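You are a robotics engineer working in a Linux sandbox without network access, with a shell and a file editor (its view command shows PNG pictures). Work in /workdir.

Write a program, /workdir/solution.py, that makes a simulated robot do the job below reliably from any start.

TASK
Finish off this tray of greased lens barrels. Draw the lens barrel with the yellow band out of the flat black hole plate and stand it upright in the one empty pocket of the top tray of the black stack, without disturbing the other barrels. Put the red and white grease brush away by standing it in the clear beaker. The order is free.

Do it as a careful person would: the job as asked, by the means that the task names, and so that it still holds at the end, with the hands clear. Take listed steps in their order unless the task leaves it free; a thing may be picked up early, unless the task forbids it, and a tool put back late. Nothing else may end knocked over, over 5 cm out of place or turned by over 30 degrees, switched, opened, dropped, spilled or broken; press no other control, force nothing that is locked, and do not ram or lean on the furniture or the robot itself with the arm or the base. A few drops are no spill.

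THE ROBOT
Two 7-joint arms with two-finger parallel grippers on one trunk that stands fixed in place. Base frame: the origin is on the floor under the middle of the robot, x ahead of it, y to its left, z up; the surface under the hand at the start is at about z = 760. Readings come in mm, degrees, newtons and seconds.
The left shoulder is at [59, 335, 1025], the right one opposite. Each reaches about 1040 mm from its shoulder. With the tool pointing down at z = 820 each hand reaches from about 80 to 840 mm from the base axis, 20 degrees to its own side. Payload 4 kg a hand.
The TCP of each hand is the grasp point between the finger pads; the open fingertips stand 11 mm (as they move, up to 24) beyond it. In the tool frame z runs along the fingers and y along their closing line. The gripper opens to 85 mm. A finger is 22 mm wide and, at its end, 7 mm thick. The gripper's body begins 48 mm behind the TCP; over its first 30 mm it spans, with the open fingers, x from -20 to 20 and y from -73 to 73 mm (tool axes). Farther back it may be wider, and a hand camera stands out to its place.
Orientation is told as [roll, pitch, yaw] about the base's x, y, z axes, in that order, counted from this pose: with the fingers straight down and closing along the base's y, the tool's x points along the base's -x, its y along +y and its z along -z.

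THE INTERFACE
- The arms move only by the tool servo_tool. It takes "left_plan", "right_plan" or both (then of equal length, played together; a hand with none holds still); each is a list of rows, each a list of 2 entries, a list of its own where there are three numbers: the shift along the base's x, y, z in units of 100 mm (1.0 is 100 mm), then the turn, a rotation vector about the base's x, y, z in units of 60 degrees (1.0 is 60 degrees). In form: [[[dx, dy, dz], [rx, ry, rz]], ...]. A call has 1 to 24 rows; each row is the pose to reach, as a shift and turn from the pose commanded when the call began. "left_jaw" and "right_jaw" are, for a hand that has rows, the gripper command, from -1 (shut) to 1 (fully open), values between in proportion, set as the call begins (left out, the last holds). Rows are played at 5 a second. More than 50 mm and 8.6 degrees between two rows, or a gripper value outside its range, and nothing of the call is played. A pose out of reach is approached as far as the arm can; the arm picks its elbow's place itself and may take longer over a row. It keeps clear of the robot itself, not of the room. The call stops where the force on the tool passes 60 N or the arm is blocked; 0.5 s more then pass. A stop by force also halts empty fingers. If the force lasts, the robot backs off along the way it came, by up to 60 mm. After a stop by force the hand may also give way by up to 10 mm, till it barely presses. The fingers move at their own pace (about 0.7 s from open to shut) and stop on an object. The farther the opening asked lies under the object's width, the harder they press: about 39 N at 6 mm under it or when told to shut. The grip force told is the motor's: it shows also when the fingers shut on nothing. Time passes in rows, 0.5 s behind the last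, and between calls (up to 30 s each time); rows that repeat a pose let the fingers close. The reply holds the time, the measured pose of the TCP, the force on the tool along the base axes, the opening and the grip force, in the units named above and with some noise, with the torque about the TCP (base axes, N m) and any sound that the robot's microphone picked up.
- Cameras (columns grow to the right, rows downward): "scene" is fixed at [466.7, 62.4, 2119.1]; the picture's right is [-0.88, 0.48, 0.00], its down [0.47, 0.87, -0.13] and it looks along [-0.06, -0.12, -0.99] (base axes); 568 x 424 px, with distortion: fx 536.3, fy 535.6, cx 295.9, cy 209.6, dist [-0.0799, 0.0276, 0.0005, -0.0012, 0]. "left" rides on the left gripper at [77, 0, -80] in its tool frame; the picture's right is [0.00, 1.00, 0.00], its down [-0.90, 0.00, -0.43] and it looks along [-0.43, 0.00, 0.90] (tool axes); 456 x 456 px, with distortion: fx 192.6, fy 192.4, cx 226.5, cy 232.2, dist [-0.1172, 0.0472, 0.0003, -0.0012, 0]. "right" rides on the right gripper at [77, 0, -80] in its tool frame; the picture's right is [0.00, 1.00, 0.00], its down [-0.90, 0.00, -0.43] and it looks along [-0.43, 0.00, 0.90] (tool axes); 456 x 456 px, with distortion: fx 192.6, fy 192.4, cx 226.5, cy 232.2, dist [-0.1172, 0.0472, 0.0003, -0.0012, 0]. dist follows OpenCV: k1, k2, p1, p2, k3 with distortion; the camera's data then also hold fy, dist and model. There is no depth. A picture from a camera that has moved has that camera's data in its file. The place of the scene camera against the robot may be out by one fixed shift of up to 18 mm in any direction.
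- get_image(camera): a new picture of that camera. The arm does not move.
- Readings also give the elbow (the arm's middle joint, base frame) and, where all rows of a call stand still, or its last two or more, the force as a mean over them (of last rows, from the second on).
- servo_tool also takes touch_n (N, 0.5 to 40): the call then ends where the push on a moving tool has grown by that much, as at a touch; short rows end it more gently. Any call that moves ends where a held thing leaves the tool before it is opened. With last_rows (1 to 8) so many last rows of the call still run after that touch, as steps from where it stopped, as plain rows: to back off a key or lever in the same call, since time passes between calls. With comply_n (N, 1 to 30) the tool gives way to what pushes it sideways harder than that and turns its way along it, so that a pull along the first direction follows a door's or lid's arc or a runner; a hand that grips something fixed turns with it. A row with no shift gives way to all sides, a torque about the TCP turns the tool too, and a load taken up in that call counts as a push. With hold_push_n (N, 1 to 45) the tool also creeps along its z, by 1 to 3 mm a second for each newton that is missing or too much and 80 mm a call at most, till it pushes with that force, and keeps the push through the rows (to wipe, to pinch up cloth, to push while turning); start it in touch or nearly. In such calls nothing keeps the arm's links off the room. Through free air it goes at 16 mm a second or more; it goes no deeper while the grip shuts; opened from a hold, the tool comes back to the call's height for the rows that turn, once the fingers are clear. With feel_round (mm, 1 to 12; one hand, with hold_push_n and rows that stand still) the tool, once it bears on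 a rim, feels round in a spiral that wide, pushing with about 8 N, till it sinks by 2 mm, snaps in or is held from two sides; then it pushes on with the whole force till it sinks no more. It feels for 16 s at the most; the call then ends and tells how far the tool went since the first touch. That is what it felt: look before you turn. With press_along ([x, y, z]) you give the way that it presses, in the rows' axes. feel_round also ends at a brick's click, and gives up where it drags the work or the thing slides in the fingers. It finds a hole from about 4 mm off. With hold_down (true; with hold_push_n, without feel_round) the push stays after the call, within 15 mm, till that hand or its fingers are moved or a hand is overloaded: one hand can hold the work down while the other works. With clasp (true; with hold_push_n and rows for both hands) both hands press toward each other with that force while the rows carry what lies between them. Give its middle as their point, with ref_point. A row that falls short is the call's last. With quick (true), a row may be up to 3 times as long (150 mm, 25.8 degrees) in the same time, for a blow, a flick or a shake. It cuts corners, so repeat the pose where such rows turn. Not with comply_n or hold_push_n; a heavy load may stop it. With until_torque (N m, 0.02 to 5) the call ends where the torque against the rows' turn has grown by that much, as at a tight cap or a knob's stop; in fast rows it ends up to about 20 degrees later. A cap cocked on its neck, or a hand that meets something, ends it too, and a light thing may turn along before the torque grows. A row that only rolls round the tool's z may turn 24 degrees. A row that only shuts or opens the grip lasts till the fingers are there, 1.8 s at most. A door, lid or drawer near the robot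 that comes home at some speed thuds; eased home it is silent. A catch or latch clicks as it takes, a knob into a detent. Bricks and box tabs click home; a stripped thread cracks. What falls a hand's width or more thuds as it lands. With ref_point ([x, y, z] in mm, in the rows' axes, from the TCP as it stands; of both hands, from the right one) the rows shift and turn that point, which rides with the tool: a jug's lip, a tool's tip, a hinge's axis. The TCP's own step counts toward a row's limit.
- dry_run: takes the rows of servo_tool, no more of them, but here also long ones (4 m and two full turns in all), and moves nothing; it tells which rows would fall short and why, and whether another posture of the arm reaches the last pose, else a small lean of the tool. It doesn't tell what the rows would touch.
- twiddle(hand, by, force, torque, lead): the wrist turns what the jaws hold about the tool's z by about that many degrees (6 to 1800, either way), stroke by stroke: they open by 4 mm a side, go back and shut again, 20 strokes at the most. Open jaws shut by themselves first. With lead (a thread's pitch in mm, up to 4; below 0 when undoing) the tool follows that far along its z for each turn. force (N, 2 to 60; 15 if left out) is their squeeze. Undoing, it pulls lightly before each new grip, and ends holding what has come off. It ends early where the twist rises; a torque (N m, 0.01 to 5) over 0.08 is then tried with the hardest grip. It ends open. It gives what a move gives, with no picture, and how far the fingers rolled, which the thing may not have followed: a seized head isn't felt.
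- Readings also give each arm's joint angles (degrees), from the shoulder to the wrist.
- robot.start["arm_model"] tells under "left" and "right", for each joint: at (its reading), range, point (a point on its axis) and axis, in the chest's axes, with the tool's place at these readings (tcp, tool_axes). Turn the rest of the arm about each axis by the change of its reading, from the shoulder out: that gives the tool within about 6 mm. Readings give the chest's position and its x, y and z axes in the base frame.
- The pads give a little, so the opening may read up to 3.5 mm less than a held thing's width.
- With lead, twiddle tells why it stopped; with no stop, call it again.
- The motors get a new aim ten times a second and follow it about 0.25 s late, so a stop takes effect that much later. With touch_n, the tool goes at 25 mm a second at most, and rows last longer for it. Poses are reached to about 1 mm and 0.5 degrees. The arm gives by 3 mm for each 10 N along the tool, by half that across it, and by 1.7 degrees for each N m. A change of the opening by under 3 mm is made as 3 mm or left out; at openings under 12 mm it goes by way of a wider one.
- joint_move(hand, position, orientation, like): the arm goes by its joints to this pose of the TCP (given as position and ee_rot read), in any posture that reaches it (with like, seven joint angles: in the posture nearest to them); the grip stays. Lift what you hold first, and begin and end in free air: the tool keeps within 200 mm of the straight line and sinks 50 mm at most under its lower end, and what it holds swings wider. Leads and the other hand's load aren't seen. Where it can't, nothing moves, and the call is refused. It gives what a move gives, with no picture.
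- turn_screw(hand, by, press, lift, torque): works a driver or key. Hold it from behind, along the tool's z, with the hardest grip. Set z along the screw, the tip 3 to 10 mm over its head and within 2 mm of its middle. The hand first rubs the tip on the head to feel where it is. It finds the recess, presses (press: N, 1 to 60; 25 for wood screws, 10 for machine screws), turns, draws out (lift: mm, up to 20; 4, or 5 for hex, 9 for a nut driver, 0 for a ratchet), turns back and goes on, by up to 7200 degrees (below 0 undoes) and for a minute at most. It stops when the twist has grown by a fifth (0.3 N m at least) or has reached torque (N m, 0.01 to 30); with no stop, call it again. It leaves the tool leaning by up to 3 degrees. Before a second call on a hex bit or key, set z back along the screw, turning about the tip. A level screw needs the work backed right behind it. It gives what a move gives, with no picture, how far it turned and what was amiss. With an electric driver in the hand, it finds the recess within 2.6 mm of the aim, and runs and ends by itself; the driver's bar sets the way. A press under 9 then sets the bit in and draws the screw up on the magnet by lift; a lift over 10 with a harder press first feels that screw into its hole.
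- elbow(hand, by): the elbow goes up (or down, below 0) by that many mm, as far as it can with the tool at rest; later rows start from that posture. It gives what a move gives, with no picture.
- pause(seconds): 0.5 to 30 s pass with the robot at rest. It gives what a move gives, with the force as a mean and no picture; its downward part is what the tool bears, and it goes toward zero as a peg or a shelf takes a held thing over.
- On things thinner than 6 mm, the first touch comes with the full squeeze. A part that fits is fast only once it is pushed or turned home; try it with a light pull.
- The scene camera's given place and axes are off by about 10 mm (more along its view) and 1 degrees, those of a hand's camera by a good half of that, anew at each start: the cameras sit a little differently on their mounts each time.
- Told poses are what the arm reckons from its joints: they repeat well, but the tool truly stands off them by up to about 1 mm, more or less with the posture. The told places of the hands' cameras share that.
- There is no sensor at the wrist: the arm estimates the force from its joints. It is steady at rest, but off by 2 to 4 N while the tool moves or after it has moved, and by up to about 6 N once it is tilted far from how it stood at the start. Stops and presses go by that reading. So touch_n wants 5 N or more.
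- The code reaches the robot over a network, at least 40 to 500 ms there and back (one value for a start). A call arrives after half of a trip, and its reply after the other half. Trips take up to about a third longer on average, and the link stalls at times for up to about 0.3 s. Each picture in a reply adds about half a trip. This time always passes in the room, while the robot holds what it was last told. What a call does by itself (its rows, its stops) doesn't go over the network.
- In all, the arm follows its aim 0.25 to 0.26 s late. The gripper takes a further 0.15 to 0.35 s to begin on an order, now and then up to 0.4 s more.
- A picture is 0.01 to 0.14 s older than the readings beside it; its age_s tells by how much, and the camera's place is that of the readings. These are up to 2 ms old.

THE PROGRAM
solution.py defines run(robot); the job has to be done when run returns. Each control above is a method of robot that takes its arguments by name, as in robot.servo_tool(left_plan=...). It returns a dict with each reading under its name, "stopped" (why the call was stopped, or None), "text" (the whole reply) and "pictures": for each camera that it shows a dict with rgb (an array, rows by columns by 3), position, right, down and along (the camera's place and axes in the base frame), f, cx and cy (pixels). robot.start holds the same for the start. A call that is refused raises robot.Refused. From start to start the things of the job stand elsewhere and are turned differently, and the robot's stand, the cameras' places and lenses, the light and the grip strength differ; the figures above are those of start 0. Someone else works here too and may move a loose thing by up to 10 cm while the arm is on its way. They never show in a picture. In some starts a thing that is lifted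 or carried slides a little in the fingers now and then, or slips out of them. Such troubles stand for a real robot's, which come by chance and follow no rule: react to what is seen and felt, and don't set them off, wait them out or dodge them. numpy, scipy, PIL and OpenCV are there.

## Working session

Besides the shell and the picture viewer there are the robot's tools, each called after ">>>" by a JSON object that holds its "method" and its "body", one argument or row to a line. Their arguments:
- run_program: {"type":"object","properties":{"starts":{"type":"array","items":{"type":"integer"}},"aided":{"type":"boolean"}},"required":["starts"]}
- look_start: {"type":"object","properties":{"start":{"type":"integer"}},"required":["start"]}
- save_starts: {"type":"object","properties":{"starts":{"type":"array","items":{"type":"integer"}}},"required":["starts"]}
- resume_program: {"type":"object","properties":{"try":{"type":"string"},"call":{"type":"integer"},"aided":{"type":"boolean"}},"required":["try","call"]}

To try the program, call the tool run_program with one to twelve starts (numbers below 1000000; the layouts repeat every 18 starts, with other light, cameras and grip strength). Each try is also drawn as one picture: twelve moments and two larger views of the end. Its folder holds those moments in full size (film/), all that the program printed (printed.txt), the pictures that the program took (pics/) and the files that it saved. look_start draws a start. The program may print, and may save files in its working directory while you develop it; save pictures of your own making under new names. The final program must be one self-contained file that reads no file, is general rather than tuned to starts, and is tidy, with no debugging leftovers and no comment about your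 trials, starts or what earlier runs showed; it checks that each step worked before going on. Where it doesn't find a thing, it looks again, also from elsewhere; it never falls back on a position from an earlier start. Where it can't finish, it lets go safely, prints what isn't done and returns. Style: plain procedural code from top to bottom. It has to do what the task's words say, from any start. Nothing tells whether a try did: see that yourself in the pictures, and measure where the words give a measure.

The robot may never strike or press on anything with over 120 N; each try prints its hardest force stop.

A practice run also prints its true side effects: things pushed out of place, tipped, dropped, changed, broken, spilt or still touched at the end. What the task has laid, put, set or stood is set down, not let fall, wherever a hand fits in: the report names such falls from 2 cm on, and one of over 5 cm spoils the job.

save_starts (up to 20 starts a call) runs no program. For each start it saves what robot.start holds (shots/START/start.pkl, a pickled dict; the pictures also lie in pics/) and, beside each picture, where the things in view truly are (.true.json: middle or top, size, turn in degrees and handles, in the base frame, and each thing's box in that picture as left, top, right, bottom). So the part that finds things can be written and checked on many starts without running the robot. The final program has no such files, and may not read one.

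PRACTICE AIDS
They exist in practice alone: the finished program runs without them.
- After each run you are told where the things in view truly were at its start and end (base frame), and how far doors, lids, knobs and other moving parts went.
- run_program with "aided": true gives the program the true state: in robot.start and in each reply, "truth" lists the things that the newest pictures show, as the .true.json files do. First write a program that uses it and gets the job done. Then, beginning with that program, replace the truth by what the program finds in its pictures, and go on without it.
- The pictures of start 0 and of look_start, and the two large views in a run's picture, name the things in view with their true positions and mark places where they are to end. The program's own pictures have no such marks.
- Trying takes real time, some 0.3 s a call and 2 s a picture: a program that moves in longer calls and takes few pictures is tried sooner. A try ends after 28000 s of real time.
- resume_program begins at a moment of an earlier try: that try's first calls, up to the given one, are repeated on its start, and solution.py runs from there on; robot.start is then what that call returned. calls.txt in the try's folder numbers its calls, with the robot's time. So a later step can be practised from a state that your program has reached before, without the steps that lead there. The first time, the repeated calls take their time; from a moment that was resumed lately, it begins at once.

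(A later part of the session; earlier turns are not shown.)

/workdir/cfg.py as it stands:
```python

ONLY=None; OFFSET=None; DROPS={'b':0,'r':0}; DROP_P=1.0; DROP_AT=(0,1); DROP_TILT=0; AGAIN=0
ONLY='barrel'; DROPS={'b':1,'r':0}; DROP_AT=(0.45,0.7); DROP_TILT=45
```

>>> {"method": "run_program", "body": {
  "starts": [17,2,12,1,4,10],
  "aided": true
}}

```text
start 17: the program ran to its end; ended at 81 s after 54 calls; force stops 0; side effects: sample was dropped, not set down; picture: runs/015_start17/film.png
truly, at the start (base frame, mm): sample lens barrel middle [484.0, 94.0, 790.0], turned -90.0 degrees; front right pocket top [488.0, 217.0, 854.0], turned -77.0 degrees; grease brush middle [434.0, -161.0, 764.0], turned 65.0 degrees; beaker top [750.0, -120.0, 764.0], turned -90.0 degrees; lens barrel middle [478.0, 261.0, 872.0], turned -90.0 degrees; lens barrel middle [468.0, 305.0, 872.0], turned -90.0 degrees; lens barrel middle [533.0, 228.0, 872.0], turned -90.0 degrees; lens barrel middle [523.0, 272.0, 872.0], turned -90.0 degrees; lens barrel middle [458.0, 349.0, 872.0], turned -90.0 degrees; lens barrel middle [513.0, 315.0, 872.0], turned -90.0 degrees; lens barrel middle [503.0, 359.0, 872.0], turned -90.0 degrees; lens barrel middle [578.0, 238.0, 872.0], turned -90.0 degrees; lens barrel middle [568.0, 282.0, 872.0], turned -90.0 degrees; lens barrel middle [558.0, 326.0, 872.0], turned -90.0 degrees; top blister tray middle [562.0, 303.0, 862.0], turned -77.0 degrees; lens barrel middle [548.0, 370.0, 872.0], turned -90.0 degrees
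truly, at the end (base frame, mm): sample lens barrel middle [456.0, 161.0, 784.0], turned -134.0 degrees; front right pocket top [488.0, 217.0, 854.0], turned -77.0 degrees; grease brush middle [434.0, -161.0, 764.0], turned 65.0 degrees; beaker top [750.0, -120.0, 764.0], turned -90.0 degrees; lens barrel middle [458.0, 349.0, 872.0], turned -90.0 degrees; lens barrel middle [503.0, 359.0, 872.0], turned -90.0 degrees; lens barrel middle [468.0, 305.0, 872.0], turned -90.0 degrees; lens barrel middle [548.0, 370.0, 872.0], turned -90.0 degrees; lens barrel middle [513.0, 316.0, 872.0], turned -90.0 degrees; lens barrel middle [558.0, 326.0, 872.0], turned -90.0 degrees; lens barrel middle [478.0, 261.0, 872.0], turned -90.0 degrees; greased lens barrel middle [592.0, 380.0, 872.0], turned -136.0 degrees; lens barrel middle [523.0, 272.0, 872.0], turned -90.0 degrees; top blister tray middle [562.0, 304.0, 862.0], turned -77.0 degrees; greased lens barrel middle [602.0, 336.0, 872.0], turned -128.0 degrees; lens barrel middle [568.0, 282.0, 872.0], turned -90.0 degrees
38 true [484.  94. 790.] 0 err [-0.  1. -0.] tilt 11 ([45.0, 0.0], None, 0, [489.0, 216.0, 872.0], 45, 40.0, 940)
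55 drop at [489. 216. 940.] -> [456. 161. 784.] -134.0 90
55 ['carry_barrel'] emulated: the held thing left the tool
77 true [456. 161. 784.] 90 err [-0.  0.  0.] tilt 90 None
Not done: the barrel with the yellow band is not in the tray; the hand has no room to take it.
t 80 pics 22 takes 1/0

start 2: the program ran to its end; ended at 205 s after 131 calls; force stops 0; side effects: none; picture: runs/015_start2/film.png
truly, at the start (base frame, mm): sample lens barrel middle [484.0, -56.0, 790.0], turned -90.0 degrees; front right pocket top [488.0, 67.0, 854.0], turned -77.0 degrees; grease brush middle [434.0, -311.0, 764.0], turned 65.0 degrees; beaker top [750.0, -270.0, 764.0], turned -90.0 degrees; lens barrel middle [478.0, 111.0, 872.0], turned -90.0 degrees; lens barrel middle [533.0, 78.0, 872.0], turned -90.0 degrees; lens barrel middle [523.0, 122.0, 872.0], turned -90.0 degrees; lens barrel middle [468.0, 155.0, 872.0], turned -90.0 degrees; lens barrel middle [578.0, 88.0, 872.0], turned -90.0 degrees; lens barrel middle [513.0, 165.0, 872.0], turned -90.0 degrees; lens barrel middle [568.0, 132.0, 872.0], turned -90.0 degrees; lens barrel middle [458.0, 199.0, 872.0], turned -90.0 degrees; lens barrel middle [558.0, 176.0, 872.0], turned -90.0 degrees; top blister tray middle [562.0, 153.0, 862.0], turned -77.0 degrees; lens barrel middle [503.0, 209.0, 872.0], turned -90.0 degrees; greased lens barrel middle [622.0, 98.0, 872.0], turned -137.0 degrees
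truly, at the end (base frame, mm): sample lens barrel middle [488.0, 65.0, 872.0], turned -66.0 degrees; front right pocket top [488.0, 67.0, 854.0], turned -77.0 degrees; grease brush middle [434.0, -311.0, 764.0], turned 65.0 degrees; beaker top [750.0, -270.0, 764.0], turned -90.0 degrees; lens barrel middle [503.0, 209.0, 872.0], turned -90.0 degrees; lens barrel middle [458.0, 199.0, 872.0], turned -90.0 degrees; lens barrel middle [548.0, 220.0, 872.0], turned -90.0 degrees; black mesh dust cover middle [462.0, -471.0, 794.0], its own corners [[397.0, -428.0, 762.0], [358.0, -526.0, 763.0], [556.0, -570.0, 765.0], [554.0, -378.0, 762.0]], 65% lying open; greased lens barrel middle [592.0, 230.0, 872.0], turned -136.0 degrees; lens barrel middle [513.0, 165.0, 872.0], turned -90.0 degrees; lens barrel middle [468.0, 155.0, 872.0], turned -90.0 degrees; greased lens barrel middle [637.0, 240.0, 872.0], turned 154.0 degrees; lens barrel middle [558.0, 176.0, 872.0], turned -90.0 degrees; greased lens barrel middle [602.0, 186.0, 872.0], turned -128.0 degrees; grease dish middle [527.0, -286.0, 773.0], turned -90.0 degrees; top blister tray middle [562.0, 153.0, 862.0], turned -77.0 degrees
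51 ['seat_barrel'] left short
51 true [484. -56. 790.] 0 err [-1.  0. -1.] tilt 5 ([45.0, 0.0], None, 0, [488.0, 66.0, 872.0], 45, 40.0, 940)
68 drop at [486.  26. 940.] -> [477.   8. 786.] 162.0 98
68 ['carry_barrel'] emulated: the held thing left the tool
82 ['seat_barrel'] left short
91 true [477.   8. 786.] 98 err [ 1.  3. -1.] tilt 78 ([112.0, -15.0], 90, -15, [398.0, -69.0, 784.0], 135, 56.0, 843)
132 true [404. -74. 784.] 90 err [-0.  0. -0.] tilt 90 ([274.0, 5.0], 90, 5, [388.0, 22.0, 784.0], 105, 40.0, 840)
167 true [389. -47. 784.] 90 err [ 0.  0. -2.] tilt 90 ([100.0, 65.0], None, -25, [488.0, 66.0, 872.0], 105, 40.0, 940)
t 205 pics 51 takes 4/0

start 12: the program ran to its end; ended at 387 s after 211 calls; force stops 0; side effects: none; picture: runs/015_start12/film.png
truly, at the start (base frame, mm): sample lens barrel middle [534.0, 44.0, 790.0], turned -90.0 degrees; front right pocket top [538.0, 167.0, 854.0], turned -77.0 degrees; grease brush middle [484.0, -211.0, 764.0], turned 65.0 degrees; beaker top [858.0, -118.0, 764.0], turned -77.0 degrees; lens barrel middle [528.0, 211.0, 872.0], turned -90.0 degrees; lens barrel middle [583.0, 178.0, 872.0], turned -90.0 degrees; lens barrel middle [518.0, 255.0, 872.0], turned -90.0 degrees; lens barrel middle [573.0, 222.0, 872.0], turned -90.0 degrees; folded white wipe middle [457.0, -141.0, 765.0], its own corners [[461.0, -79.0, 761.0], [454.0, -79.0, 762.0], [450.0, -81.0, 763.0], [461.0, -83.0, 764.0]], 28% lying open; lens barrel middle [563.0, 265.0, 872.0], turned -90.0 degrees; lens barrel middle [508.0, 299.0, 872.0], turned -90.0 degrees; lens barrel middle [628.0, 188.0, 872.0], turned -90.0 degrees; lens barrel middle [618.0, 232.0, 872.0], turned -90.0 degrees; lens barrel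 middle [553.0, 309.0, 872.0], turned -90.0 degrees; lens barrel middle [608.0, 276.0, 872.0], turned -90.0 degrees; top blister tray middle [612.0, 253.0, 862.0], turned -77.0 degrees
truly, at the end (base frame, mm): sample lens barrel middle [543.0, 168.0, 872.0], turned -117.0 degrees; front right pocket top [543.0, 168.0, 854.0], turned -76.0 degrees; grease brush middle [484.0, -211.0, 764.0], turned 65.0 degrees; beaker top [858.0, -118.0, 764.0], turned -77.0 degrees; lens barrel middle [512.0, 299.0, 872.0], turned -89.0 degrees; lens barrel middle [557.0, 310.0, 872.0], turned -89.0 degrees; lens barrel middle [523.0, 255.0, 872.0], turned -89.0 degrees; lens barrel middle [602.0, 321.0, 872.0], turned -89.0 degrees; lens barrel middle [568.0, 266.0, 872.0], turned -89.0 degrees; lens barrel middle [613.0, 277.0, 872.0], turned -89.0 degrees; lens barrel middle [534.0, 212.0, 872.0], turned -89.0 degrees; greased lens barrel middle [646.0, 331.0, 872.0], turned -135.0 degrees; lens barrel middle [578.0, 223.0, 872.0], turned -89.0 degrees; black mesh dust cover middle [512.0, -371.0, 794.0], its own corners [[447.0, -328.0, 762.0], [408.0, -426.0, 763.0], [606.0, -470.0, 765.0], [604.0, -278.0, 762.0]], 65% lying open; clear tray cover middle [519.0, -609.0, 858.0], turned -100.0 degrees; top blister tray middle [617.0, 255.0, 862.0], turned -76.0 degrees
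37 ['seat_barrel'] left short
48 true [534.  44. 790.] 0 err [-1.  1. -0.] tilt 6 ([45.0, 0.0], None, 0, [538.0, 167.0, 872.0], 60, 40.0, 940)
66 drop at [537. 126. 939.] -> [502.  42. 792.] -112.0 12
66 ['carry_barrel'] emulated: the held thing left the tool
82 ['seat_barrel'] left short
92 true [502.  42. 792.] 12 err [-5.  2. -1.] tilt 19 ([75.0, 0.0], None, 0, [538.0, 167.0, 872.0], 75, 40.0, 940)
114 ['seat_barrel'] left short
124 true [502.  42. 792.] 12 err [-4.  3. -4.] tilt 20 ([75.0, 0.0], None, 0, [538.0, 167.0, 872.0], 75, 40.0, 940)
147 ['seat_barrel'] left short
157 true [502.  42. 792.] 12 err [-4.  3. -3.] tilt 21 ([75.0, 0.0], None, 0, [538.0, 167.0, 872.0], 75, 40.0, 940)
180 ['seat_barrel'] left short
191 true [502.  42. 792.] 12 err [-4.  3. -2.] tilt 21 ([75.0, 0.0], None, 0, [538.0, 167.0, 872.0], 75, 40.0, 940)
214 ['seat_barrel'] left short
224 true [502.  42. 792.] 12 err [-3.  3. -3.] tilt 21 ([75.0, 0.0], None, 0, [537.0, 167.0, 872.0], 75, 40.0, 940)
246 ['seat_barrel'] left short
256 true [502.  42. 792.] 12 err [-4.  3. -3.] tilt 20 ([75.0, 0.0], None, 0, [537.0, 167.0, 872.0], 75, 40.0, 940)
277 ['lower_barrel'] stopped in row 1 (left hand): it sank and bears again, or is held from two sides
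277 feel [536.8, 164.5, 908.6]
295 feel [543.7, 164.1, 900.0]
311 true [544. 170. 872.] 0 err [-0.  0.  0.] tilt 11 ([30.0, 0.0], None, 0, [537.0, 167.0, 872.0], 45, 40.0, 940)
333 true [544. 170. 872.] 0 err [-0.  1. -0.] tilt 12 ([60.0, 0.0], None, 0, [537.0, 167.0, 872.0], 60, 40.0, 940)
359 ['lower_barrel'] stopped in row 1 (left hand): it sank and bears again, or is held from two sides
359 feel [541.5, 165.7, 911.3]
364 ['lower_barrel'] stopped in row 1 (left hand): it sank and bears again, or is held from two sides
364 feel [543.2, 167.7, 898.6]
t 387 pics 86 takes 9/0

start 1: the program ran to its end; ended at 121 s after 82 calls; force stops 0; side effects: none; picture: runs/015_start1/film.png
truly, at the start (base frame, mm): sample lens barrel middle [484.0, 44.0, 790.0], turned -90.0 degrees; front right pocket top [488.0, 167.0, 854.0], turned -77.0 degrees; grease brush middle [434.0, -211.0, 764.0], turned 65.0 degrees; beaker top [750.0, -170.0, 764.0], turned -90.0 degrees; lens barrel middle [478.0, 211.0, 872.0], turned -90.0 degrees; lens barrel middle [468.0, 255.0, 872.0], turned -90.0 degrees; lens barrel middle [533.0, 178.0, 872.0], turned -90.0 degrees; lens barrel middle [523.0, 222.0, 872.0], turned -90.0 degrees; lens barrel middle [513.0, 265.0, 872.0], turned -90.0 degrees; lens barrel middle [458.0, 299.0, 872.0], turned -90.0 degrees; lens barrel middle [578.0, 188.0, 872.0], turned -90.0 degrees; lens barrel middle [568.0, 232.0, 872.0], turned -90.0 degrees; lens barrel middle [503.0, 309.0, 872.0], turned -90.0 degrees; lens barrel middle [558.0, 276.0, 872.0], turned -90.0 degrees; top blister tray middle [562.0, 253.0, 862.0], turned -77.0 degrees; lens barrel middle [548.0, 320.0, 872.0], turned -90.0 degrees
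truly, at the end (base frame, mm): sample lens barrel middle [488.0, 166.0, 872.0], turned -109.0 degrees; front right pocket top [488.0, 167.0, 854.0], turned -77.0 degrees; grease brush middle [434.0, -211.0, 764.0], turned 65.0 degrees; beaker top [750.0, -170.0, 764.0], turned -90.0 degrees; lens barrel middle [458.0, 298.0, 872.0], turned -90.0 degrees; lens barrel middle [503.0, 309.0, 872.0], turned -90.0 degrees; lens barrel middle [548.0, 319.0, 872.0], turned -90.0 degrees; lens barrel middle [468.0, 255.0, 872.0], turned -90.0 degrees; lens barrel middle [513.0, 265.0, 872.0], turned -90.0 degrees; lens barrel middle [558.0, 275.0, 872.0], turned -90.0 degrees; greased lens barrel middle [602.0, 285.0, 872.0], turned -128.0 degrees; lens barrel middle [478.0, 211.0, 872.0], turned -90.0 degrees; lens barrel middle [523.0, 221.0, 872.0], turned -90.0 degrees; greased lens barrel middle [637.0, 340.0, 872.0], turned 155.0 degrees; top blister tray middle [562.0, 253.0, 862.0], turned -77.0 degrees; lens barrel middle [568.0, 232.0, 872.0], turned -90.0 degrees
39 true [484.  44. 790.] 0 err [-0.  0. -2.] tilt 11 ([45.0, 0.0], None, 0, [489.0, 166.0, 872.0], 45, 40.0, 940)
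55 drop at [489. 167. 940.] -> [476. 118. 790.] -109.0 0
55 ['carry_barrel'] emulated: the held thing left the tool
88 true [476. 118. 790.] 0 err [ 1.  2. -3.] tilt 7 ([90.0, -15.0], None, -15, [489.0, 166.0, 872.0], 90, 40.0, 940)
t 121 pics 33 takes 2/0

start 4: the program ran to its end; ended at 267 s after 268 calls; force stops 0; side effects: none; picture: runs/015_start4/film.png
truly, at the start (base frame, mm): sample lens barrel middle [534.0, 44.0, 790.0], turned -90.0 degrees; front right pocket top [538.0, 167.0, 854.0], turned -77.0 degrees; grease brush middle [484.0, -211.0, 764.0], turned 65.0 degrees; beaker top [801.0, -131.0, 764.0], turned 103.0 degrees; lens barrel middle [528.0, 211.0, 872.0], turned -90.0 degrees; lens barrel middle [518.0, 255.0, 872.0], turned -90.0 degrees; lens barrel middle [583.0, 178.0, 872.0], turned -90.0 degrees; lens barrel middle [573.0, 222.0, 872.0], turned -90.0 degrees; lens barrel middle [508.0, 299.0, 872.0], turned -90.0 degrees; lens barrel middle [563.0, 265.0, 872.0], turned -90.0 degrees; lens barrel middle [628.0, 188.0, 872.0], turned -90.0 degrees; lens barrel middle [553.0, 309.0, 872.0], turned -90.0 degrees; lens barrel middle [618.0, 232.0, 872.0], turned -90.0 degrees; lens barrel middle [484.0, 78.0, 790.0], turned -150.0 degrees; lens barrel middle [608.0, 276.0, 872.0], turned -90.0 degrees; top blister tray middle [612.0, 253.0, 862.0], turned -77.0 degrees
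truly, at the end (base frame, mm): sample lens barrel middle [791.0, 121.0, 790.0], turned -165.0 degrees; front right pocket top [538.0, 167.0, 854.0], turned -77.0 degrees; grease brush middle [484.0, -211.0, 764.0], turned 65.0 degrees; beaker top [801.0, -131.0, 764.0], turned 103.0 degrees; lens barrel middle [508.0, 299.0, 872.0], turned -90.0 degrees; lens barrel middle [553.0, 309.0, 872.0], turned -90.0 degrees; lens barrel middle [518.0, 255.0, 872.0], turned -90.0 degrees; lens barrel middle [598.0, 320.0, 872.0], turned -90.0 degrees; lens barrel middle [563.0, 265.0, 872.0], turned -90.0 degrees; lens barrel middle [608.0, 276.0, 872.0], turned -90.0 degrees; lens barrel middle [528.0, 211.0, 872.0], turned -90.0 degrees; greased lens barrel middle [642.0, 330.0, 872.0], turned -136.0 degrees; lens barrel middle [573.0, 222.0, 872.0], turned -90.0 degrees; black mesh dust cover middle [512.0, -371.0, 794.0], its own corners [[447.0, -328.0, 762.0], [408.0, -426.0, 763.0], [606.0, -470.0, 765.0], [604.0, -278.0, 762.0]], 65% lying open; clear tray cover middle [519.0, -609.0, 858.0], turned -100.0 degrees; top blister tray middle [612.0, 253.0, 862.0], turned -77.0 degrees
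truly, parts that move: loupe case lid turns from 0 (shut) to 100 (open) degrees: -0 at the start, -0 to -0 on the way, -0 at the end
32 ['seat_barrel'] left short
41 true [534.  44. 790.] 0 err [-0.  1. -1.] tilt 6 ([45.0, 0.0], None, 0, [539.0, 166.0, 872.0], 45, 40.0, 940)
59 drop at [539. 166. 940.] -> [553. 121. 790.] -105.0 0
59 ['carry_barrel'] emulated: the held thing left the tool
72 ['seat_barrel'] left short
80 true [553. 121. 790.] 0 err [2. 3. 7.] tilt 178 ([285.0, 15.0], 180, 15, [443.0, 124.0, 790.0], 105, 40.0, 940)
118 ['seat_barrel'] left short
118 true [553. 121. 790.] 0 err [1. 3. 9.] tilt 176 ([105.0, -15.0], 180, -15, [794.0, 124.0, 790.0], 45, 40.0, 869)
154 ['seat_barrel'] left short
156 ['seat_barrel'] left short
159 ['seat_barrel'] left short
161 ['seat_barrel'] left short
163 ['seat_barrel'] left short
165 ['seat_barrel'] left short
166 ['seat_barrel'] left short
170 ['seat_barrel'] left short
172 ['seat_barrel'] left short
174 ['seat_barrel'] left short
186 true [791. 121. 790.] 0 err [-11.  -6. -13.] tilt 116 ([213.0, 15.0], 90, 41, [796.0, 51.0, 784.0], 90, 40.0, 844)
253 ['seat_barrel'] left short
Not done: the barrel with the yellow band is not in the tray; it was not found.
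t 267 pics 71 takes 4/0

start 10: the program ran to its end; ended at 180 s after 185 calls; force stops 0; side effects: none; picture: runs/015_start10/film.png
truly, at the start (base frame, mm): sample lens barrel middle [484.0, 44.0, 790.0], turned -90.0 degrees; front right pocket top [488.0, 167.0, 854.0], turned -77.0 degrees; grease brush middle [434.0, -211.0, 764.0], turned 65.0 degrees; beaker top [750.0, -170.0, 764.0], turned -90.0 degrees; lens barrel middle [478.0, 211.0, 872.0], turned -90.0 degrees; lens barrel middle [533.0, 178.0, 872.0], turned -90.0 degrees; lens barrel middle [468.0, 255.0, 872.0], turned -90.0 degrees; lens barrel middle [523.0, 222.0, 872.0], turned -90.0 degrees; lens barrel middle [513.0, 266.0, 872.0], turned -90.0 degrees; lens barrel middle [578.0, 188.0, 872.0], turned -90.0 degrees; lens barrel middle [458.0, 299.0, 872.0], turned -90.0 degrees; lens barrel middle [568.0, 232.0, 872.0], turned -90.0 degrees; lens barrel middle [503.0, 309.0, 872.0], turned -90.0 degrees; lens barrel middle [558.0, 276.0, 872.0], turned -90.0 degrees; top blister tray middle [562.0, 254.0, 862.0], turned -77.0 degrees; greased lens barrel middle [622.0, 198.0, 872.0], turned -137.0 degrees
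truly, at the end (base frame, mm): sample lens barrel middle [748.0, 118.0, 784.0], turned 64.0 degrees; front right pocket top [487.0, 169.0, 854.0], turned -78.0 degrees; grease brush middle [434.0, -211.0, 764.0], turned 65.0 degrees; beaker top [750.0, -170.0, 764.0], turned -90.0 degrees; lens barrel middle [458.0, 301.0, 872.0], turned -91.0 degrees; lens barrel middle [503.0, 311.0, 872.0], turned -91.0 degrees; lens barrel middle [548.0, 321.0, 872.0], turned -91.0 degrees; lens barrel middle [468.0, 257.0, 872.0], turned -91.0 degrees; lens barrel middle [513.0, 267.0, 872.0], turned -91.0 degrees; greased lens barrel middle [592.0, 331.0, 872.0], turned -137.0 degrees; lens barrel middle [558.0, 277.0, 872.0], turned -91.0 degrees; lens barrel middle [477.0, 213.0, 872.0], turned -91.0 degrees; greased lens barrel middle [602.0, 287.0, 872.0], turned -128.0 degrees; lens barrel middle [522.0, 223.0, 872.0], turned -91.0 degrees; top blister tray middle [562.0, 255.0, 862.0], turned -78.0 degrees; greased lens barrel middle [637.0, 341.0, 872.0], turned 154.0 degrees
truly, parts that move: loupe case lid turns from 0 (shut) to 100 (open) degrees: -0 at the start, -0 to -0 on the way, -0 at the end
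35 true [484.  44. 790.] 0 err [-1.  1. -0.] tilt 6 ([45.0, 0.0], None, 0, [488.0, 167.0, 872.0], 60, 40.0, 940)
48 drop at [486. 126. 940.] -> [476. 116. 784.] 91.0 90
48 ['carry_barrel'] emulated: the held thing left the tool
68 true [476. 116. 784.] 90 err [-0.  1.  2.] tilt 90 ([75.0, -15.0], 90, -15, [748.0, 117.0, 784.0], 60, 56.0, 845)
86 ['seat_barrel'] left short
87 ['seat_barrel'] left short
88 ['seat_barrel'] left short
100 true [748. 118. 784.] 90 err [  4.   4. -10.] tilt 90 ([45.0, -15.0], 90, -15, [736.0, 42.0, 784.0], 45, 56.0, 843)
167 ['seat_barrel'] left short
Not done: the barrel with the yellow band is not in the tray; it was not found.
t 180 pics 55 takes 3/0
```

```bash
cd /workdir; ls; cat build.sh mk.sh; wc -l p_*.py
```

```text
aid1.py
aid2.py
aid3.py
aid4.py
base.py
build.sh
cams.py
cfg.py
dev.py
devwrap.py
inj.py
lsheet.py
mk.sh
mounts.pkl
old
p_cal.py
p_cam.py
p_head.py
p_job1.py
p_job2.py
p_move.py
p_see1.py
p_see2.py
p_see3.py
pics
runs
sheet.py
shots
solution.py
start0
t_bar.py
t_cal.py
t_col.py
t_find.py
t_grip.py
t_hand.py
t_lag.py
t_map.py
t_plan.py
t_plan2.py
t_prof.py
t_ring.py
t_ring2.py
t_syn.py
t_x.py
tab.py
v
#!/bin/bash
# build.sh [extra dev files]  -> solution.py
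cd /workdir
python3 - "$@" <<'PY'
import sys
parts=[open(f+'.py').read().strip('\n') for f in ['p_head','p_cam','p_cal','p_see1','p_see2','p_see3','p_move','p_job1','p_job2']]
s='\n\n\n'.join(parts)+'\n'
for f in sys.argv[1:]: s+=open(f).read()
open('solution.py','w').write(s)
compile(s,'solution.py','exec')
PY
#!/bin/bash
# mk.sh "python config"  -> dev solution with emulated mishaps
cd /workdir
echo "
ONLY=None; OFFSET=None; DROPS={'b':0,'r':0}; DROP_P=1.0; DROP_AT=(0,1); DROP_TILT=0; AGAIN=0
$1" > cfg.py
./build.sh devwrap.py cfg.py inj.py
   71 p_cal.py
   92 p_cam.py
   23 p_head.py
  225 p_job1.py
  167 p_job2.py
  181 p_move.py
  117 p_see1.py
   72 p_see2.py
   65 p_see3.py
 1013 total
```

```bash
cd /workdir; cat p_head.py p_cam.py p_cal.py
```

```text
"""Seat the lens barrel with the yellow band in the top tray, and stand the grease brush in the beaker.

Lengths are in mm and angles in degrees, in the base frame. The left hand moves the barrel, the right one the brush.
"""
from itertools import combinations, islice, product

import cv2
import numpy as np
from scipy.optimize import least_squares
from scipy.spatial.transform import Rotation

UP = np.array([0.0, 0.0, 1.0])
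SHOULDER = np.array([59.0, 335.0, 1025.0])
CAMERA_PLACE = np.array([77.0, 0.0, -80.0])
FINGER_ROW = 252

TABLE, MAT, TRAY_TOP = 760.0, 772.0, 872.0
BARREL_HALF, BARREL_RADIUS, BAND_MIDDLE = 18.0, 12.0, 7.0
STACK_BORDER = 33.0
BEAKER_FLOOR, BEAKER_RIM, BEAKER_RADIUS = 764.0, 854.0, 34.5

SAFE_HEIGHT, CARRY_HEIGHT = 980.0, 940.0
ATTEMPTS = 10
def unit(v):
    v = np.asarray(v, float)
    return v / np.maximum(np.linalg.norm(v, axis=-1, keepdims=True), 1e-9)


def heading(degrees):
    a = np.radians(degrees)
    return np.stack([np.cos(a), np.sin(a), np.zeros_like(a)], -1)


def bearing(v):
    return np.degrees(np.arctan2(v[1], v[0]))


def at_height(point, z):
    return np.array([point[0], point[1], z], float)


def camera(pic, mount=None):
    """A picture with its colour maps and its pose; that of a hand's camera is corrected by its mount (shift, turn)."""
    rows, columns = pic["rgb"].shape[:2]
    rows, mount = (rows, np.zeros(6)) if mount is None else (FINGER_ROW, mount)
    axes = Rotation.from_matrix(np.column_stack([pic["right"], pic["down"], pic["along"]])).as_matrix()
    r, g, b = cv2.split(np.asarray(pic["rgb"], np.float32))
    top = np.maximum(np.maximum(r, g), b)
    return {
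        "pic": pic,
        "sight": (columns - 2, rows),
        "place": np.array(pic["position"], float) + axes @ mount[:3],
        "axes": axes @ Rotation.from_rotvec(mount[3:], degrees=True).as_matrix(),
        "lens": np.array([[pic["f"], 0, pic["cx"]], [0, pic["fy"], pic["cy"]], [0, 0, 1.0]]),
        "dist": np.array(pic["dist"], float),
        "light": np.log(0.3 * r + 0.45 * g + 0.25 * b + 12),
        "bright": np.sqrt(0.6 * r + 0.3 * g + 0.1 * b),
        "yellow": np.clip((np.minimum(r, g) - b - 2) / (top + 15) / 0.35, 0, 1),
        "red": np.clip((r - np.maximum(g, b) - 2 * np.maximum(g - b - 5, 0)) / (top + 15), 0, 1),
        "white": np.clip(np.minimum(np.minimum(r, g), b) / 200, 0, 1),
        "glass": np.clip((b - 1.3 * np.maximum(r - b, 0) - 25) / 45, 0, 1),
        "dark": np.clip((90 - top) / 50, 0, 1),
    }


def project(cam, points):
    """Pixels of points in the base frame; points out of sight get (-99, -99)."""
    q = ((points - cam["place"]) @ cam["axes"]).astype(np.float32)
    depth = np.maximum(q[..., 2], 1e-3)
    x, y = q[..., 0] / depth, q[..., 1] / depth
    seen = (q[..., 2] > 1) & (x * x + y * y < 3.2)
    r2 = np.minimum(x * x + y * y, 3.2)
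    k1, k2, p1, p2, k3 = cam["dist"].tolist()
    (fx, _, cx), (_, fy, cy), _ = cam["lens"].tolist()
    radial = 1 + r2 * (k1 + r2 * (k2 + r2 * k3))
    u = (x * radial + 2 * p1 * x * y + p2 * (r2 + 2 * x * x)) * fx + cx
    v = (y * radial + p1 * (r2 + 2 * y * y) + 2 * p2 * x * y) * fy + cy
    return np.where(seen[..., None], np.stack([u, v], -1), np.float32(-99))


def in_sight(cam, pixels):
    """Whether pixels lie in the picture and, for a hand's camera, clear of the fingers."""
    return ((pixels > 1) & (pixels < cam["sight"])).all(-1)


def rays(cam, pixels):
    flat = cv2.undistortPointsIter(np.asarray(pixels, float).reshape(-1, 1, 2), cam["lens"], cam["dist"],
                                   None, None, (cv2.TERM_CRITERIA_COUNT, 30, 0)).reshape(-1, 2)
    return unit(np.column_stack([flat, np.ones(len(flat))]) @ cam["axes"].T)


def sample(cam, colour, points):
    """A colour map at points of the base frame, which come as (n, m, 3)."""
    return cv2.remap(cam[colour], project(cam, points), None, cv2.INTER_LINEAR)


def plan_view(cam, colour, centre, half, step):
    """A colour map as seen from straight above on the level of centre; rows run along x."""
    ticks = np.arange(-half, half + step / 2, step)
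    points = centre + np.stack(np.meshgrid(ticks, ticks, [0.0], indexing="ij"), -1)[:, :, 0]
    pixels = project(cam, points)
    flat = cv2.remap(cam[colour], pixels, None, cv2.INTER_LINEAR, borderMode=cv2.BORDER_REPLICATE)
    return flat, in_sight(cam, pixels), points


def best_fit(score, start, spread, rounds=10, count=80):
    """The values near start that get the highest score, by a shrinking random search."""
    rng = np.random.default_rng(0)
    mean, spread = np.array(start, float), np.array(spread, float)
    for _ in range(rounds):
        noise = rng.normal(size=(count // 2, len(mean)))
        tries = mean + np.vstack([noise, -noise]) * spread
        best = tries[np.argsort(-score(tries))[:count // 6]]
        mean, spread = best.mean(0), 0.4 * spread + 0.6 * best.std(0)
    return mean, score(mean[None])[0]
def track_features(cams, centre):
    """Corners on the bench, matched between the plan views of several pictures."""
    half, patch, reach = 260, 12, 22
    flats = []
    for cam in cams:
        flat, seen, points = plan_view(cam, "bright", centre, half, 1.0)
        seen &= unit(cam["place"] - points)[..., 2] > 0.6
        seen = cv2.erode(seen.astype(np.uint8), np.ones((2 * patch + 3,) * 2), borderValue=0)
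        flats.append((cv2.GaussianBlur(flat, (0, 0), 1.0), seen))
    tracks = []
    taken = np.ones_like(flats[0][1])
    for i, (flat, seen) in enumerate(flats[:-1]):
        corners = cv2.goodFeaturesToTrack(flat, 120, 0.004, 9, mask=seen & taken, blockSize=7)
        for col, row in ([] if corners is None else corners.reshape(-1, 2).astype(int)):
            model = flat[row - patch:row + patch + 1, col - patch:col + patch + 1]
            track = [(i, row, col)]
            for j, (other, other_seen) in enumerate(flats):
                top, left = row - patch - reach, col - patch - reach
                if j == i or min(top, left) < 0 or max(top, left) + 2 * (patch + reach) > 2 * half or not other_seen[row, col]:
                    continue
                area = other[top:top + 2 * (patch + reach) + 1, left:left + 2 * (patch + reach) + 1]
                fit = cv2.matchTemplate(area, model, cv2.TM_CCOEFF_NORMED)
                a, b = np.unravel_index(fit.argmax(), fit.shape)
                if fit[a, b] < 0.88 or min(a, b) == 0 or max(a, b) == 2 * reach or not other_seen[row + a - reach, col + b - reach]:
                    continue
                near = fit[a - 1:a + 2, b - 1:b + 2].astype(float)
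                cross = (near[2, 2] + near[0, 0] - near[2, 0] - near[0, 2]) / 4
                bend = np.array([[near[2, 1] + near[0, 1] - 2 * near[1, 1], cross], [cross, near[1, 2] + near[1, 0] - 2 * near[1, 1]]])
                if np.linalg.eigvalsh(bend)[1] > -0.004:
                    continue
                step = -np.linalg.solve(bend, [(near[2, 1] - near[0, 1]) / 2, (near[1, 2] - near[1, 0]) / 2])
                track.append((j, row + a - reach + step[0], col + b - reach + step[1]))
            if len(track) >= 3:
                tracks.append(track)
                for _, r, c in track:
                    cv2.circle(taken, (int(c), int(r)), 6, 0, -1)
    sights = np.zeros((len(tracks), len(cams), 3))
    for k, track in enumerate(tracks):
        for j, row, col in track:
            spot = centre + [row - half, col - half, 0]
            sights[k, j] = unit(spot - cams[j]["place"]) @ cams[j]["axes"]
    return sights


def fit_mount(cams, sights):
    """The mount's error that makes the rays of each feature meet."""
    places = np.array([cam["place"] for cam in cams])
    axes = np.array([cam["axes"] for cam in cams])
    used = np.linalg.norm(sights, axis=2) > 0

    def misses(params, weight):
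        turn = Rotation.from_rotvec(params[3:6], degrees=True).as_matrix()
        origin = places + axes @ params[:3] + params[6:].reshape(-1, 3)
        d = np.einsum("jab,kjb->kja", axes @ turn, sights)
        across = (np.eye(3) - d[..., :, None] * d[..., None, :]) * weight[..., None, None]
        point = np.linalg.solve(across.sum(1) + 1e-9 * np.eye(3), np.einsum("kjab,jb->ka", across, origin)[..., None])[..., 0]
        off = point[:, None] - origin
        depth = (off * d).sum(2, keepdims=True)
        return (off - d * depth) * 280 / np.maximum(depth, 50), point

    spread = np.r_[5.0, 5.0, 7.0, [0.5] * 3, [0.2] * (3 * len(cams))]
    params = np.zeros(len(spread))
    weight = used * 1.0
    for soft in (3.0, 2.0, 1.0, 0.6, 0.4, 0.4):
        miss, point = misses(params, weight)
        level = (point[:, 2] > 750) & (point[:, 2] < 790)
        weight = used * np.where(level, 1.0, 0.01)[:, None] / (1 + (np.linalg.norm(miss, axis=2) / soft) ** 2) ** 2
        root = np.sqrt(weight)[..., None]
        params = least_squares(lambda p: np.r_[(misses(p, weight)[0] * root)[used].ravel() / 0.25, p / spread],
                               params, method="lm", max_nfev=3 * (len(params) + 1)).x
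    return params[:6]
```

```bash
cd /workdir; cat p_see1.py p_see2.py
```

```text
def barrel_surface():
    """Even samples of a barrel about its middle, axis z: colour, level, weight, points, normals, area."""
    parts = []
    for colour, level, weight, low, high, radius, count in [
            ("yellow", 0.4, 2.0, 2.0, 12.0, BARREL_RADIUS, 170),
            ("dark", 0.6, 0.7, 12.5, 17.5, BARREL_RADIUS - 0.5, 60),
            ("dark", 0.75, 0.5, -16.0, 1.0, BARREL_RADIUS - 1.0, 90),
            ("glass", 0.5, 1.2, BARREL_HALF, BARREL_HALF, 10.7, 110),
            ("glass", 0.5, 1.2, -BARREL_HALF, -BARREL_HALF, 8.0, 60)]:
        share = (np.arange(count) + 0.5) / count
        out = heading(137.508 * np.arange(count))
        if high > low:
            points, normals, area = radius * out + np.outer(low + share * (high - low), UP), out, 2 * radius * (high - low)
        else:
            points, normals, area = radius * np.sqrt(share)[:, None] * out + high * UP, np.tile(np.sign(high) * UP, (count, 1)), radius ** 2
        parts.append((colour, level, weight, points, normals, area / count / 100))
    return parts


BARREL_SURFACE = barrel_surface()


def barrel_match(cams, centres, axes):
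    """For each pose: how well the barrel's parts show their colours, and how much of each is seen."""
    axes = unit(axes)
    side = unit(np.cross(axes, [0.58, 0.57, -0.58]))
    frames = np.stack([side, np.cross(axes, side), axes], 1)
    shown = np.zeros((len(centres), len(BARREL_SURFACE)))
    area = shown + 1e-9
    for cam in cams:
        sight = np.einsum("nab,nb->na", frames, unit(cam["place"] - centres))
        for i, (colour, _, _, points, normals, patch) in enumerate(BARREL_SURFACE):
            facing = np.maximum(sight @ normals.T, 0) * patch
            shown[:, i] += (facing * sample(cam, colour, centres[:, None] + points @ frames)).sum(1)
            area[:, i] += facing.sum(1)
    return shown / area, area / len(cams)


def barrel_score(cams, centres, axes):
    shown, area = barrel_match(cams, centres, axes)
    level, weight = np.array([part[1:3] for part in BARREL_SURFACE]).T
    return ((shown - level) * weight * area).sum(1)


def blobs(mask):
    """The pixels of each patch of a mask, above the fingers."""
    count, labels = cv2.connectedComponents(mask[:FINGER_ROW + 10].astype(np.uint8))
    found = [np.argwhere(labels == i)[:, ::-1].astype(float) for i in range(1, count)]
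    return [pixels for pixels in found if len(pixels) >= 6]


def meet(cam_a, rays_a, cam_b, rays_b):
    """Where pairs of rays come nearest to each other, and by how much they miss."""
    gap, cos = cam_b["place"] - cam_a["place"], (rays_a * rays_b).sum(-1)
    on_a, on_b = rays_a @ gap, rays_b @ gap
    sin2 = np.maximum(1 - cos ** 2, 1e-4)
    a = cam_a["place"] + rays_a * ((on_a - cos * on_b) / sin2)[..., None]
    b = cam_b["place"] + rays_b * ((cos * on_a - on_b) / sin2)[..., None]
    return (a + b) / 2, np.linalg.norm(a - b, axis=-1)


def band_spots(cams):
    """Places over the bench where two pictures agree on a small yellow patch beside something dark."""
    sights = []
    for cam in cams:
        beside_dark = cv2.dilate(cam["dark"], np.ones((7, 7))) > 0.6
        patches = [p for p in blobs(cv2.blur(cam["yellow"], (2, 2)) > 0.55) if np.ptp(p, axis=0).max() < 48
                   and beside_dark[tuple(p.T[::-1].astype(int))].mean() > 0.4]
        sights.append([rays(cam, p.mean(0))[0] for p in patches])
    spots = []
    for i, j in combinations(range(len(cams)), 2):
        for ray_a, ray_b in product(sights[i], sights[j]):
            spot, miss = meet(cams[i], ray_a, cams[j], ray_b)
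            if miss < 14 and TABLE - 10 < spot[2] < TRAY_TOP + 55 and all(np.linalg.norm(spot - s) > 12 for s in spots):
                spots.append(spot)
    return spots


def shows_barrel(cam, centre, axis):
    band, collar, body, _, foot = barrel_match([cam], centre[None], axis[None])[0][0]
    return band > 0.42 and body > 0.25 and (collar > 0.25 or foot > 0.6) and centre[2] > TABLE + 7


def fit_barrel(cams, centre, axis, shift, turn):
    """The pose near the given one that suits the pictures best: middle, axis, score."""
    best, score = best_fit(lambda q: barrel_score(cams, q[:, :3] - BAND_MIDDLE * unit(q[:, 3:]), q[:, 3:]),
                           np.r_[centre + BAND_MIDDLE * axis, axis], np.r_[np.ones(3) * shift, np.ones(3) * turn], 12)
    return best[:3] - BAND_MIDDLE * unit(best[3:]), unit(best[3:]), score


def is_standing(axis):
    return abs(axis[2]) > 0.82


def find_barrel(cams):
    """The banded barrel's middle and its axis toward the lens, however it stands or lies; None if not seen."""
    axes = np.repeat(np.vstack([UP, -UP, heading(np.arange(0, 360, 30))]), 30, axis=0)
    jitter = np.random.default_rng(0).normal(size=axes.shape) * 4
    found = []
    for spot in band_spots(cams):
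        seeing = [cam for cam in cams if in_sight(cam, project(cam, spot))] or cams
        centres = spot - 8 * np.mean([unit(cam["place"] - spot) for cam in seeing], 0) + jitter - BAND_MIDDLE * axes
        scores = barrel_score(seeing, centres, axes).reshape(-1, 30)
        for k in np.argsort(-scores.max(1))[:3]:
            start = 30 * k + scores[k].argmax()
            centre, axis, score = fit_barrel(seeing, centres[start], axes[start], 3, 0.2)
            clear = [cam for cam in seeing if shows_barrel(cam, centre, axis)]
            if len(clear) >= 2:
                found.append((score * len(seeing), centre, axis, clear))
    if not found:
        return None
    _, centre, axis, clear = max(found, key=lambda f: f[0])
    if is_standing(axis):
        return fit_barrel(clear, centre, UP * np.sign(axis[2]), 1.5, 0)[0], axis
    if abs(axis[2]) < 0.2:
        return fit_barrel(clear, centre, unit(axis * [1, 1, 0]), 1.5, np.array([0.08, 0.08, 0]))[:2]
    return fit_barrel(clear, centre, axis, 1.5, 0.08)[:2]
# Level rings to look for: height, colour map, radius, kind and the contrast that counts as faint.
MAT_LENS = (MAT + 35, "glass", 11.4, "light disc", 0.015)
TRAY_LENS = (TRAY_TOP + 17, "light", 11.3, "light disc", 0.03)
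POCKET = (TRAY_TOP, "light", 13.7, "dark disc", 0.015)
RIM = (BEAKER_RIM, "light", BEAKER_RADIUS, "dark line", 0.004)


def ring_votes(cams, ring, centre, half, step):
    """How well the pictures show a level ring about each point of a square, and those points."""
    level, colour, radius, kind, faint = ring
    edge = int(radius / step) + 3
    x, y = np.mgrid[-edge:edge + 1, -edge:edge + 1] * step
    line = np.maximum(1 - np.abs(np.hypot(x, y) - radius) / step, 0)
    line /= line.sum()
    angle = np.arctan2(y, x) * (2 if kind == "dark line" else 1)
    votes = count = 0
    for cam in cams:
        flat, seen, points = plan_view(cam, colour, at_height(centre, level), (int(half / step) + edge) * step, step)
        a, b = np.gradient(cv2.GaussianBlur(flat, (0, 0), 1.2 / step), step)
        if kind == "dark line":
            (xx, xy), yy = np.gradient(a, step), np.gradient(b, step, axis=1)
            a, b = (xx - yy) * (xx + yy > 0), 2 * xy * (xx + yy > 0)
        weight = seen * (-1 if kind == "light disc" else 1) / (np.hypot(a, b) + faint)
        votes = votes + cv2.filter2D(a * weight, -1, line * np.cos(angle)) + cv2.filter2D(b * weight, -1, line * np.sin(angle))
        count = count + cv2.filter2D(seen * 1.0, -1, line)
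    inner = np.s_[edge:-edge, edge:-edge]
    return votes[inner] / np.maximum(count[inner], 0.85 * min(len(cams), 2)), points[inner]


def find_rings(cams, ring, least, half=360):
    """The middles of all such rings below the cameras, the clearest first."""
    votes, points = ring_votes(cams, ring, np.mean([cam["place"] for cam in cams], 0), half, 1.25)
    peaks = (votes >= cv2.dilate(votes, np.ones((19, 19)))) & (votes > least)
    return points[peaks][np.argsort(-votes[peaks])]


def measure_ring(cams, ring, near):
    """The exact middle of the ring near a point, and how clear it is."""
    votes, points = ring_votes(cams, ring, near, 6.0, 0.4)
    weight = np.maximum(votes - votes.max() + 0.08, 0)
    return (points * weight[..., None]).sum((0, 1)) / weight.sum(), votes.max()


def find_tray(cams):
    """The empty pocket and the lens tops of the barrels round it; None if not seen."""
    tops = find_rings(cams, TRAY_LENS, 0.5)
    for pocket in find_rings(cams, POCKET, 0.68):
        apart = np.linalg.norm((tops - pocket)[:, :2], axis=1)
        if (apart < 100).sum() >= 4 and apart.min() > 35:
            return {"pocket": measure_ring(cams, POCKET, pocket)[0], "tops": tops[apart < 280]}
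    return None


def find_beaker(cams):
    """The middle of the beaker's rim; None if not seen."""
    rims = find_rings(cams, RIM, 0.4)
    return measure_ring(cams, RIM, rims[0])[0] if len(rims) else None


def bare_mat(cams, near):
    """Points of the mat where nothing stands, and how much room there is round each."""
    plans = [plan_view(cam, "red", at_height(near, MAT), 560, 4.0) for cam in cams]
    bare = np.any([(flat > 0.2) & seen for flat, seen, _ in plans], 0)
    room = 4.0 * cv2.distanceTransform(np.pad(bare, 1).astype(np.uint8), cv2.DIST_L2, 5)[1:-1:4, 1:-1:4]
    return plans[0][2][::4, ::4][room > 14], room[room > 14]


def bare_spots(cams, near):
    """Places to set a barrel down on the mat; roomy and near ones first."""
    spots, room = bare_mat(cams, near)
    order = np.argsort(np.linalg.norm(spots - near, axis=1) - 8 * room)
    return spots[order[room[order] > 36]]
```

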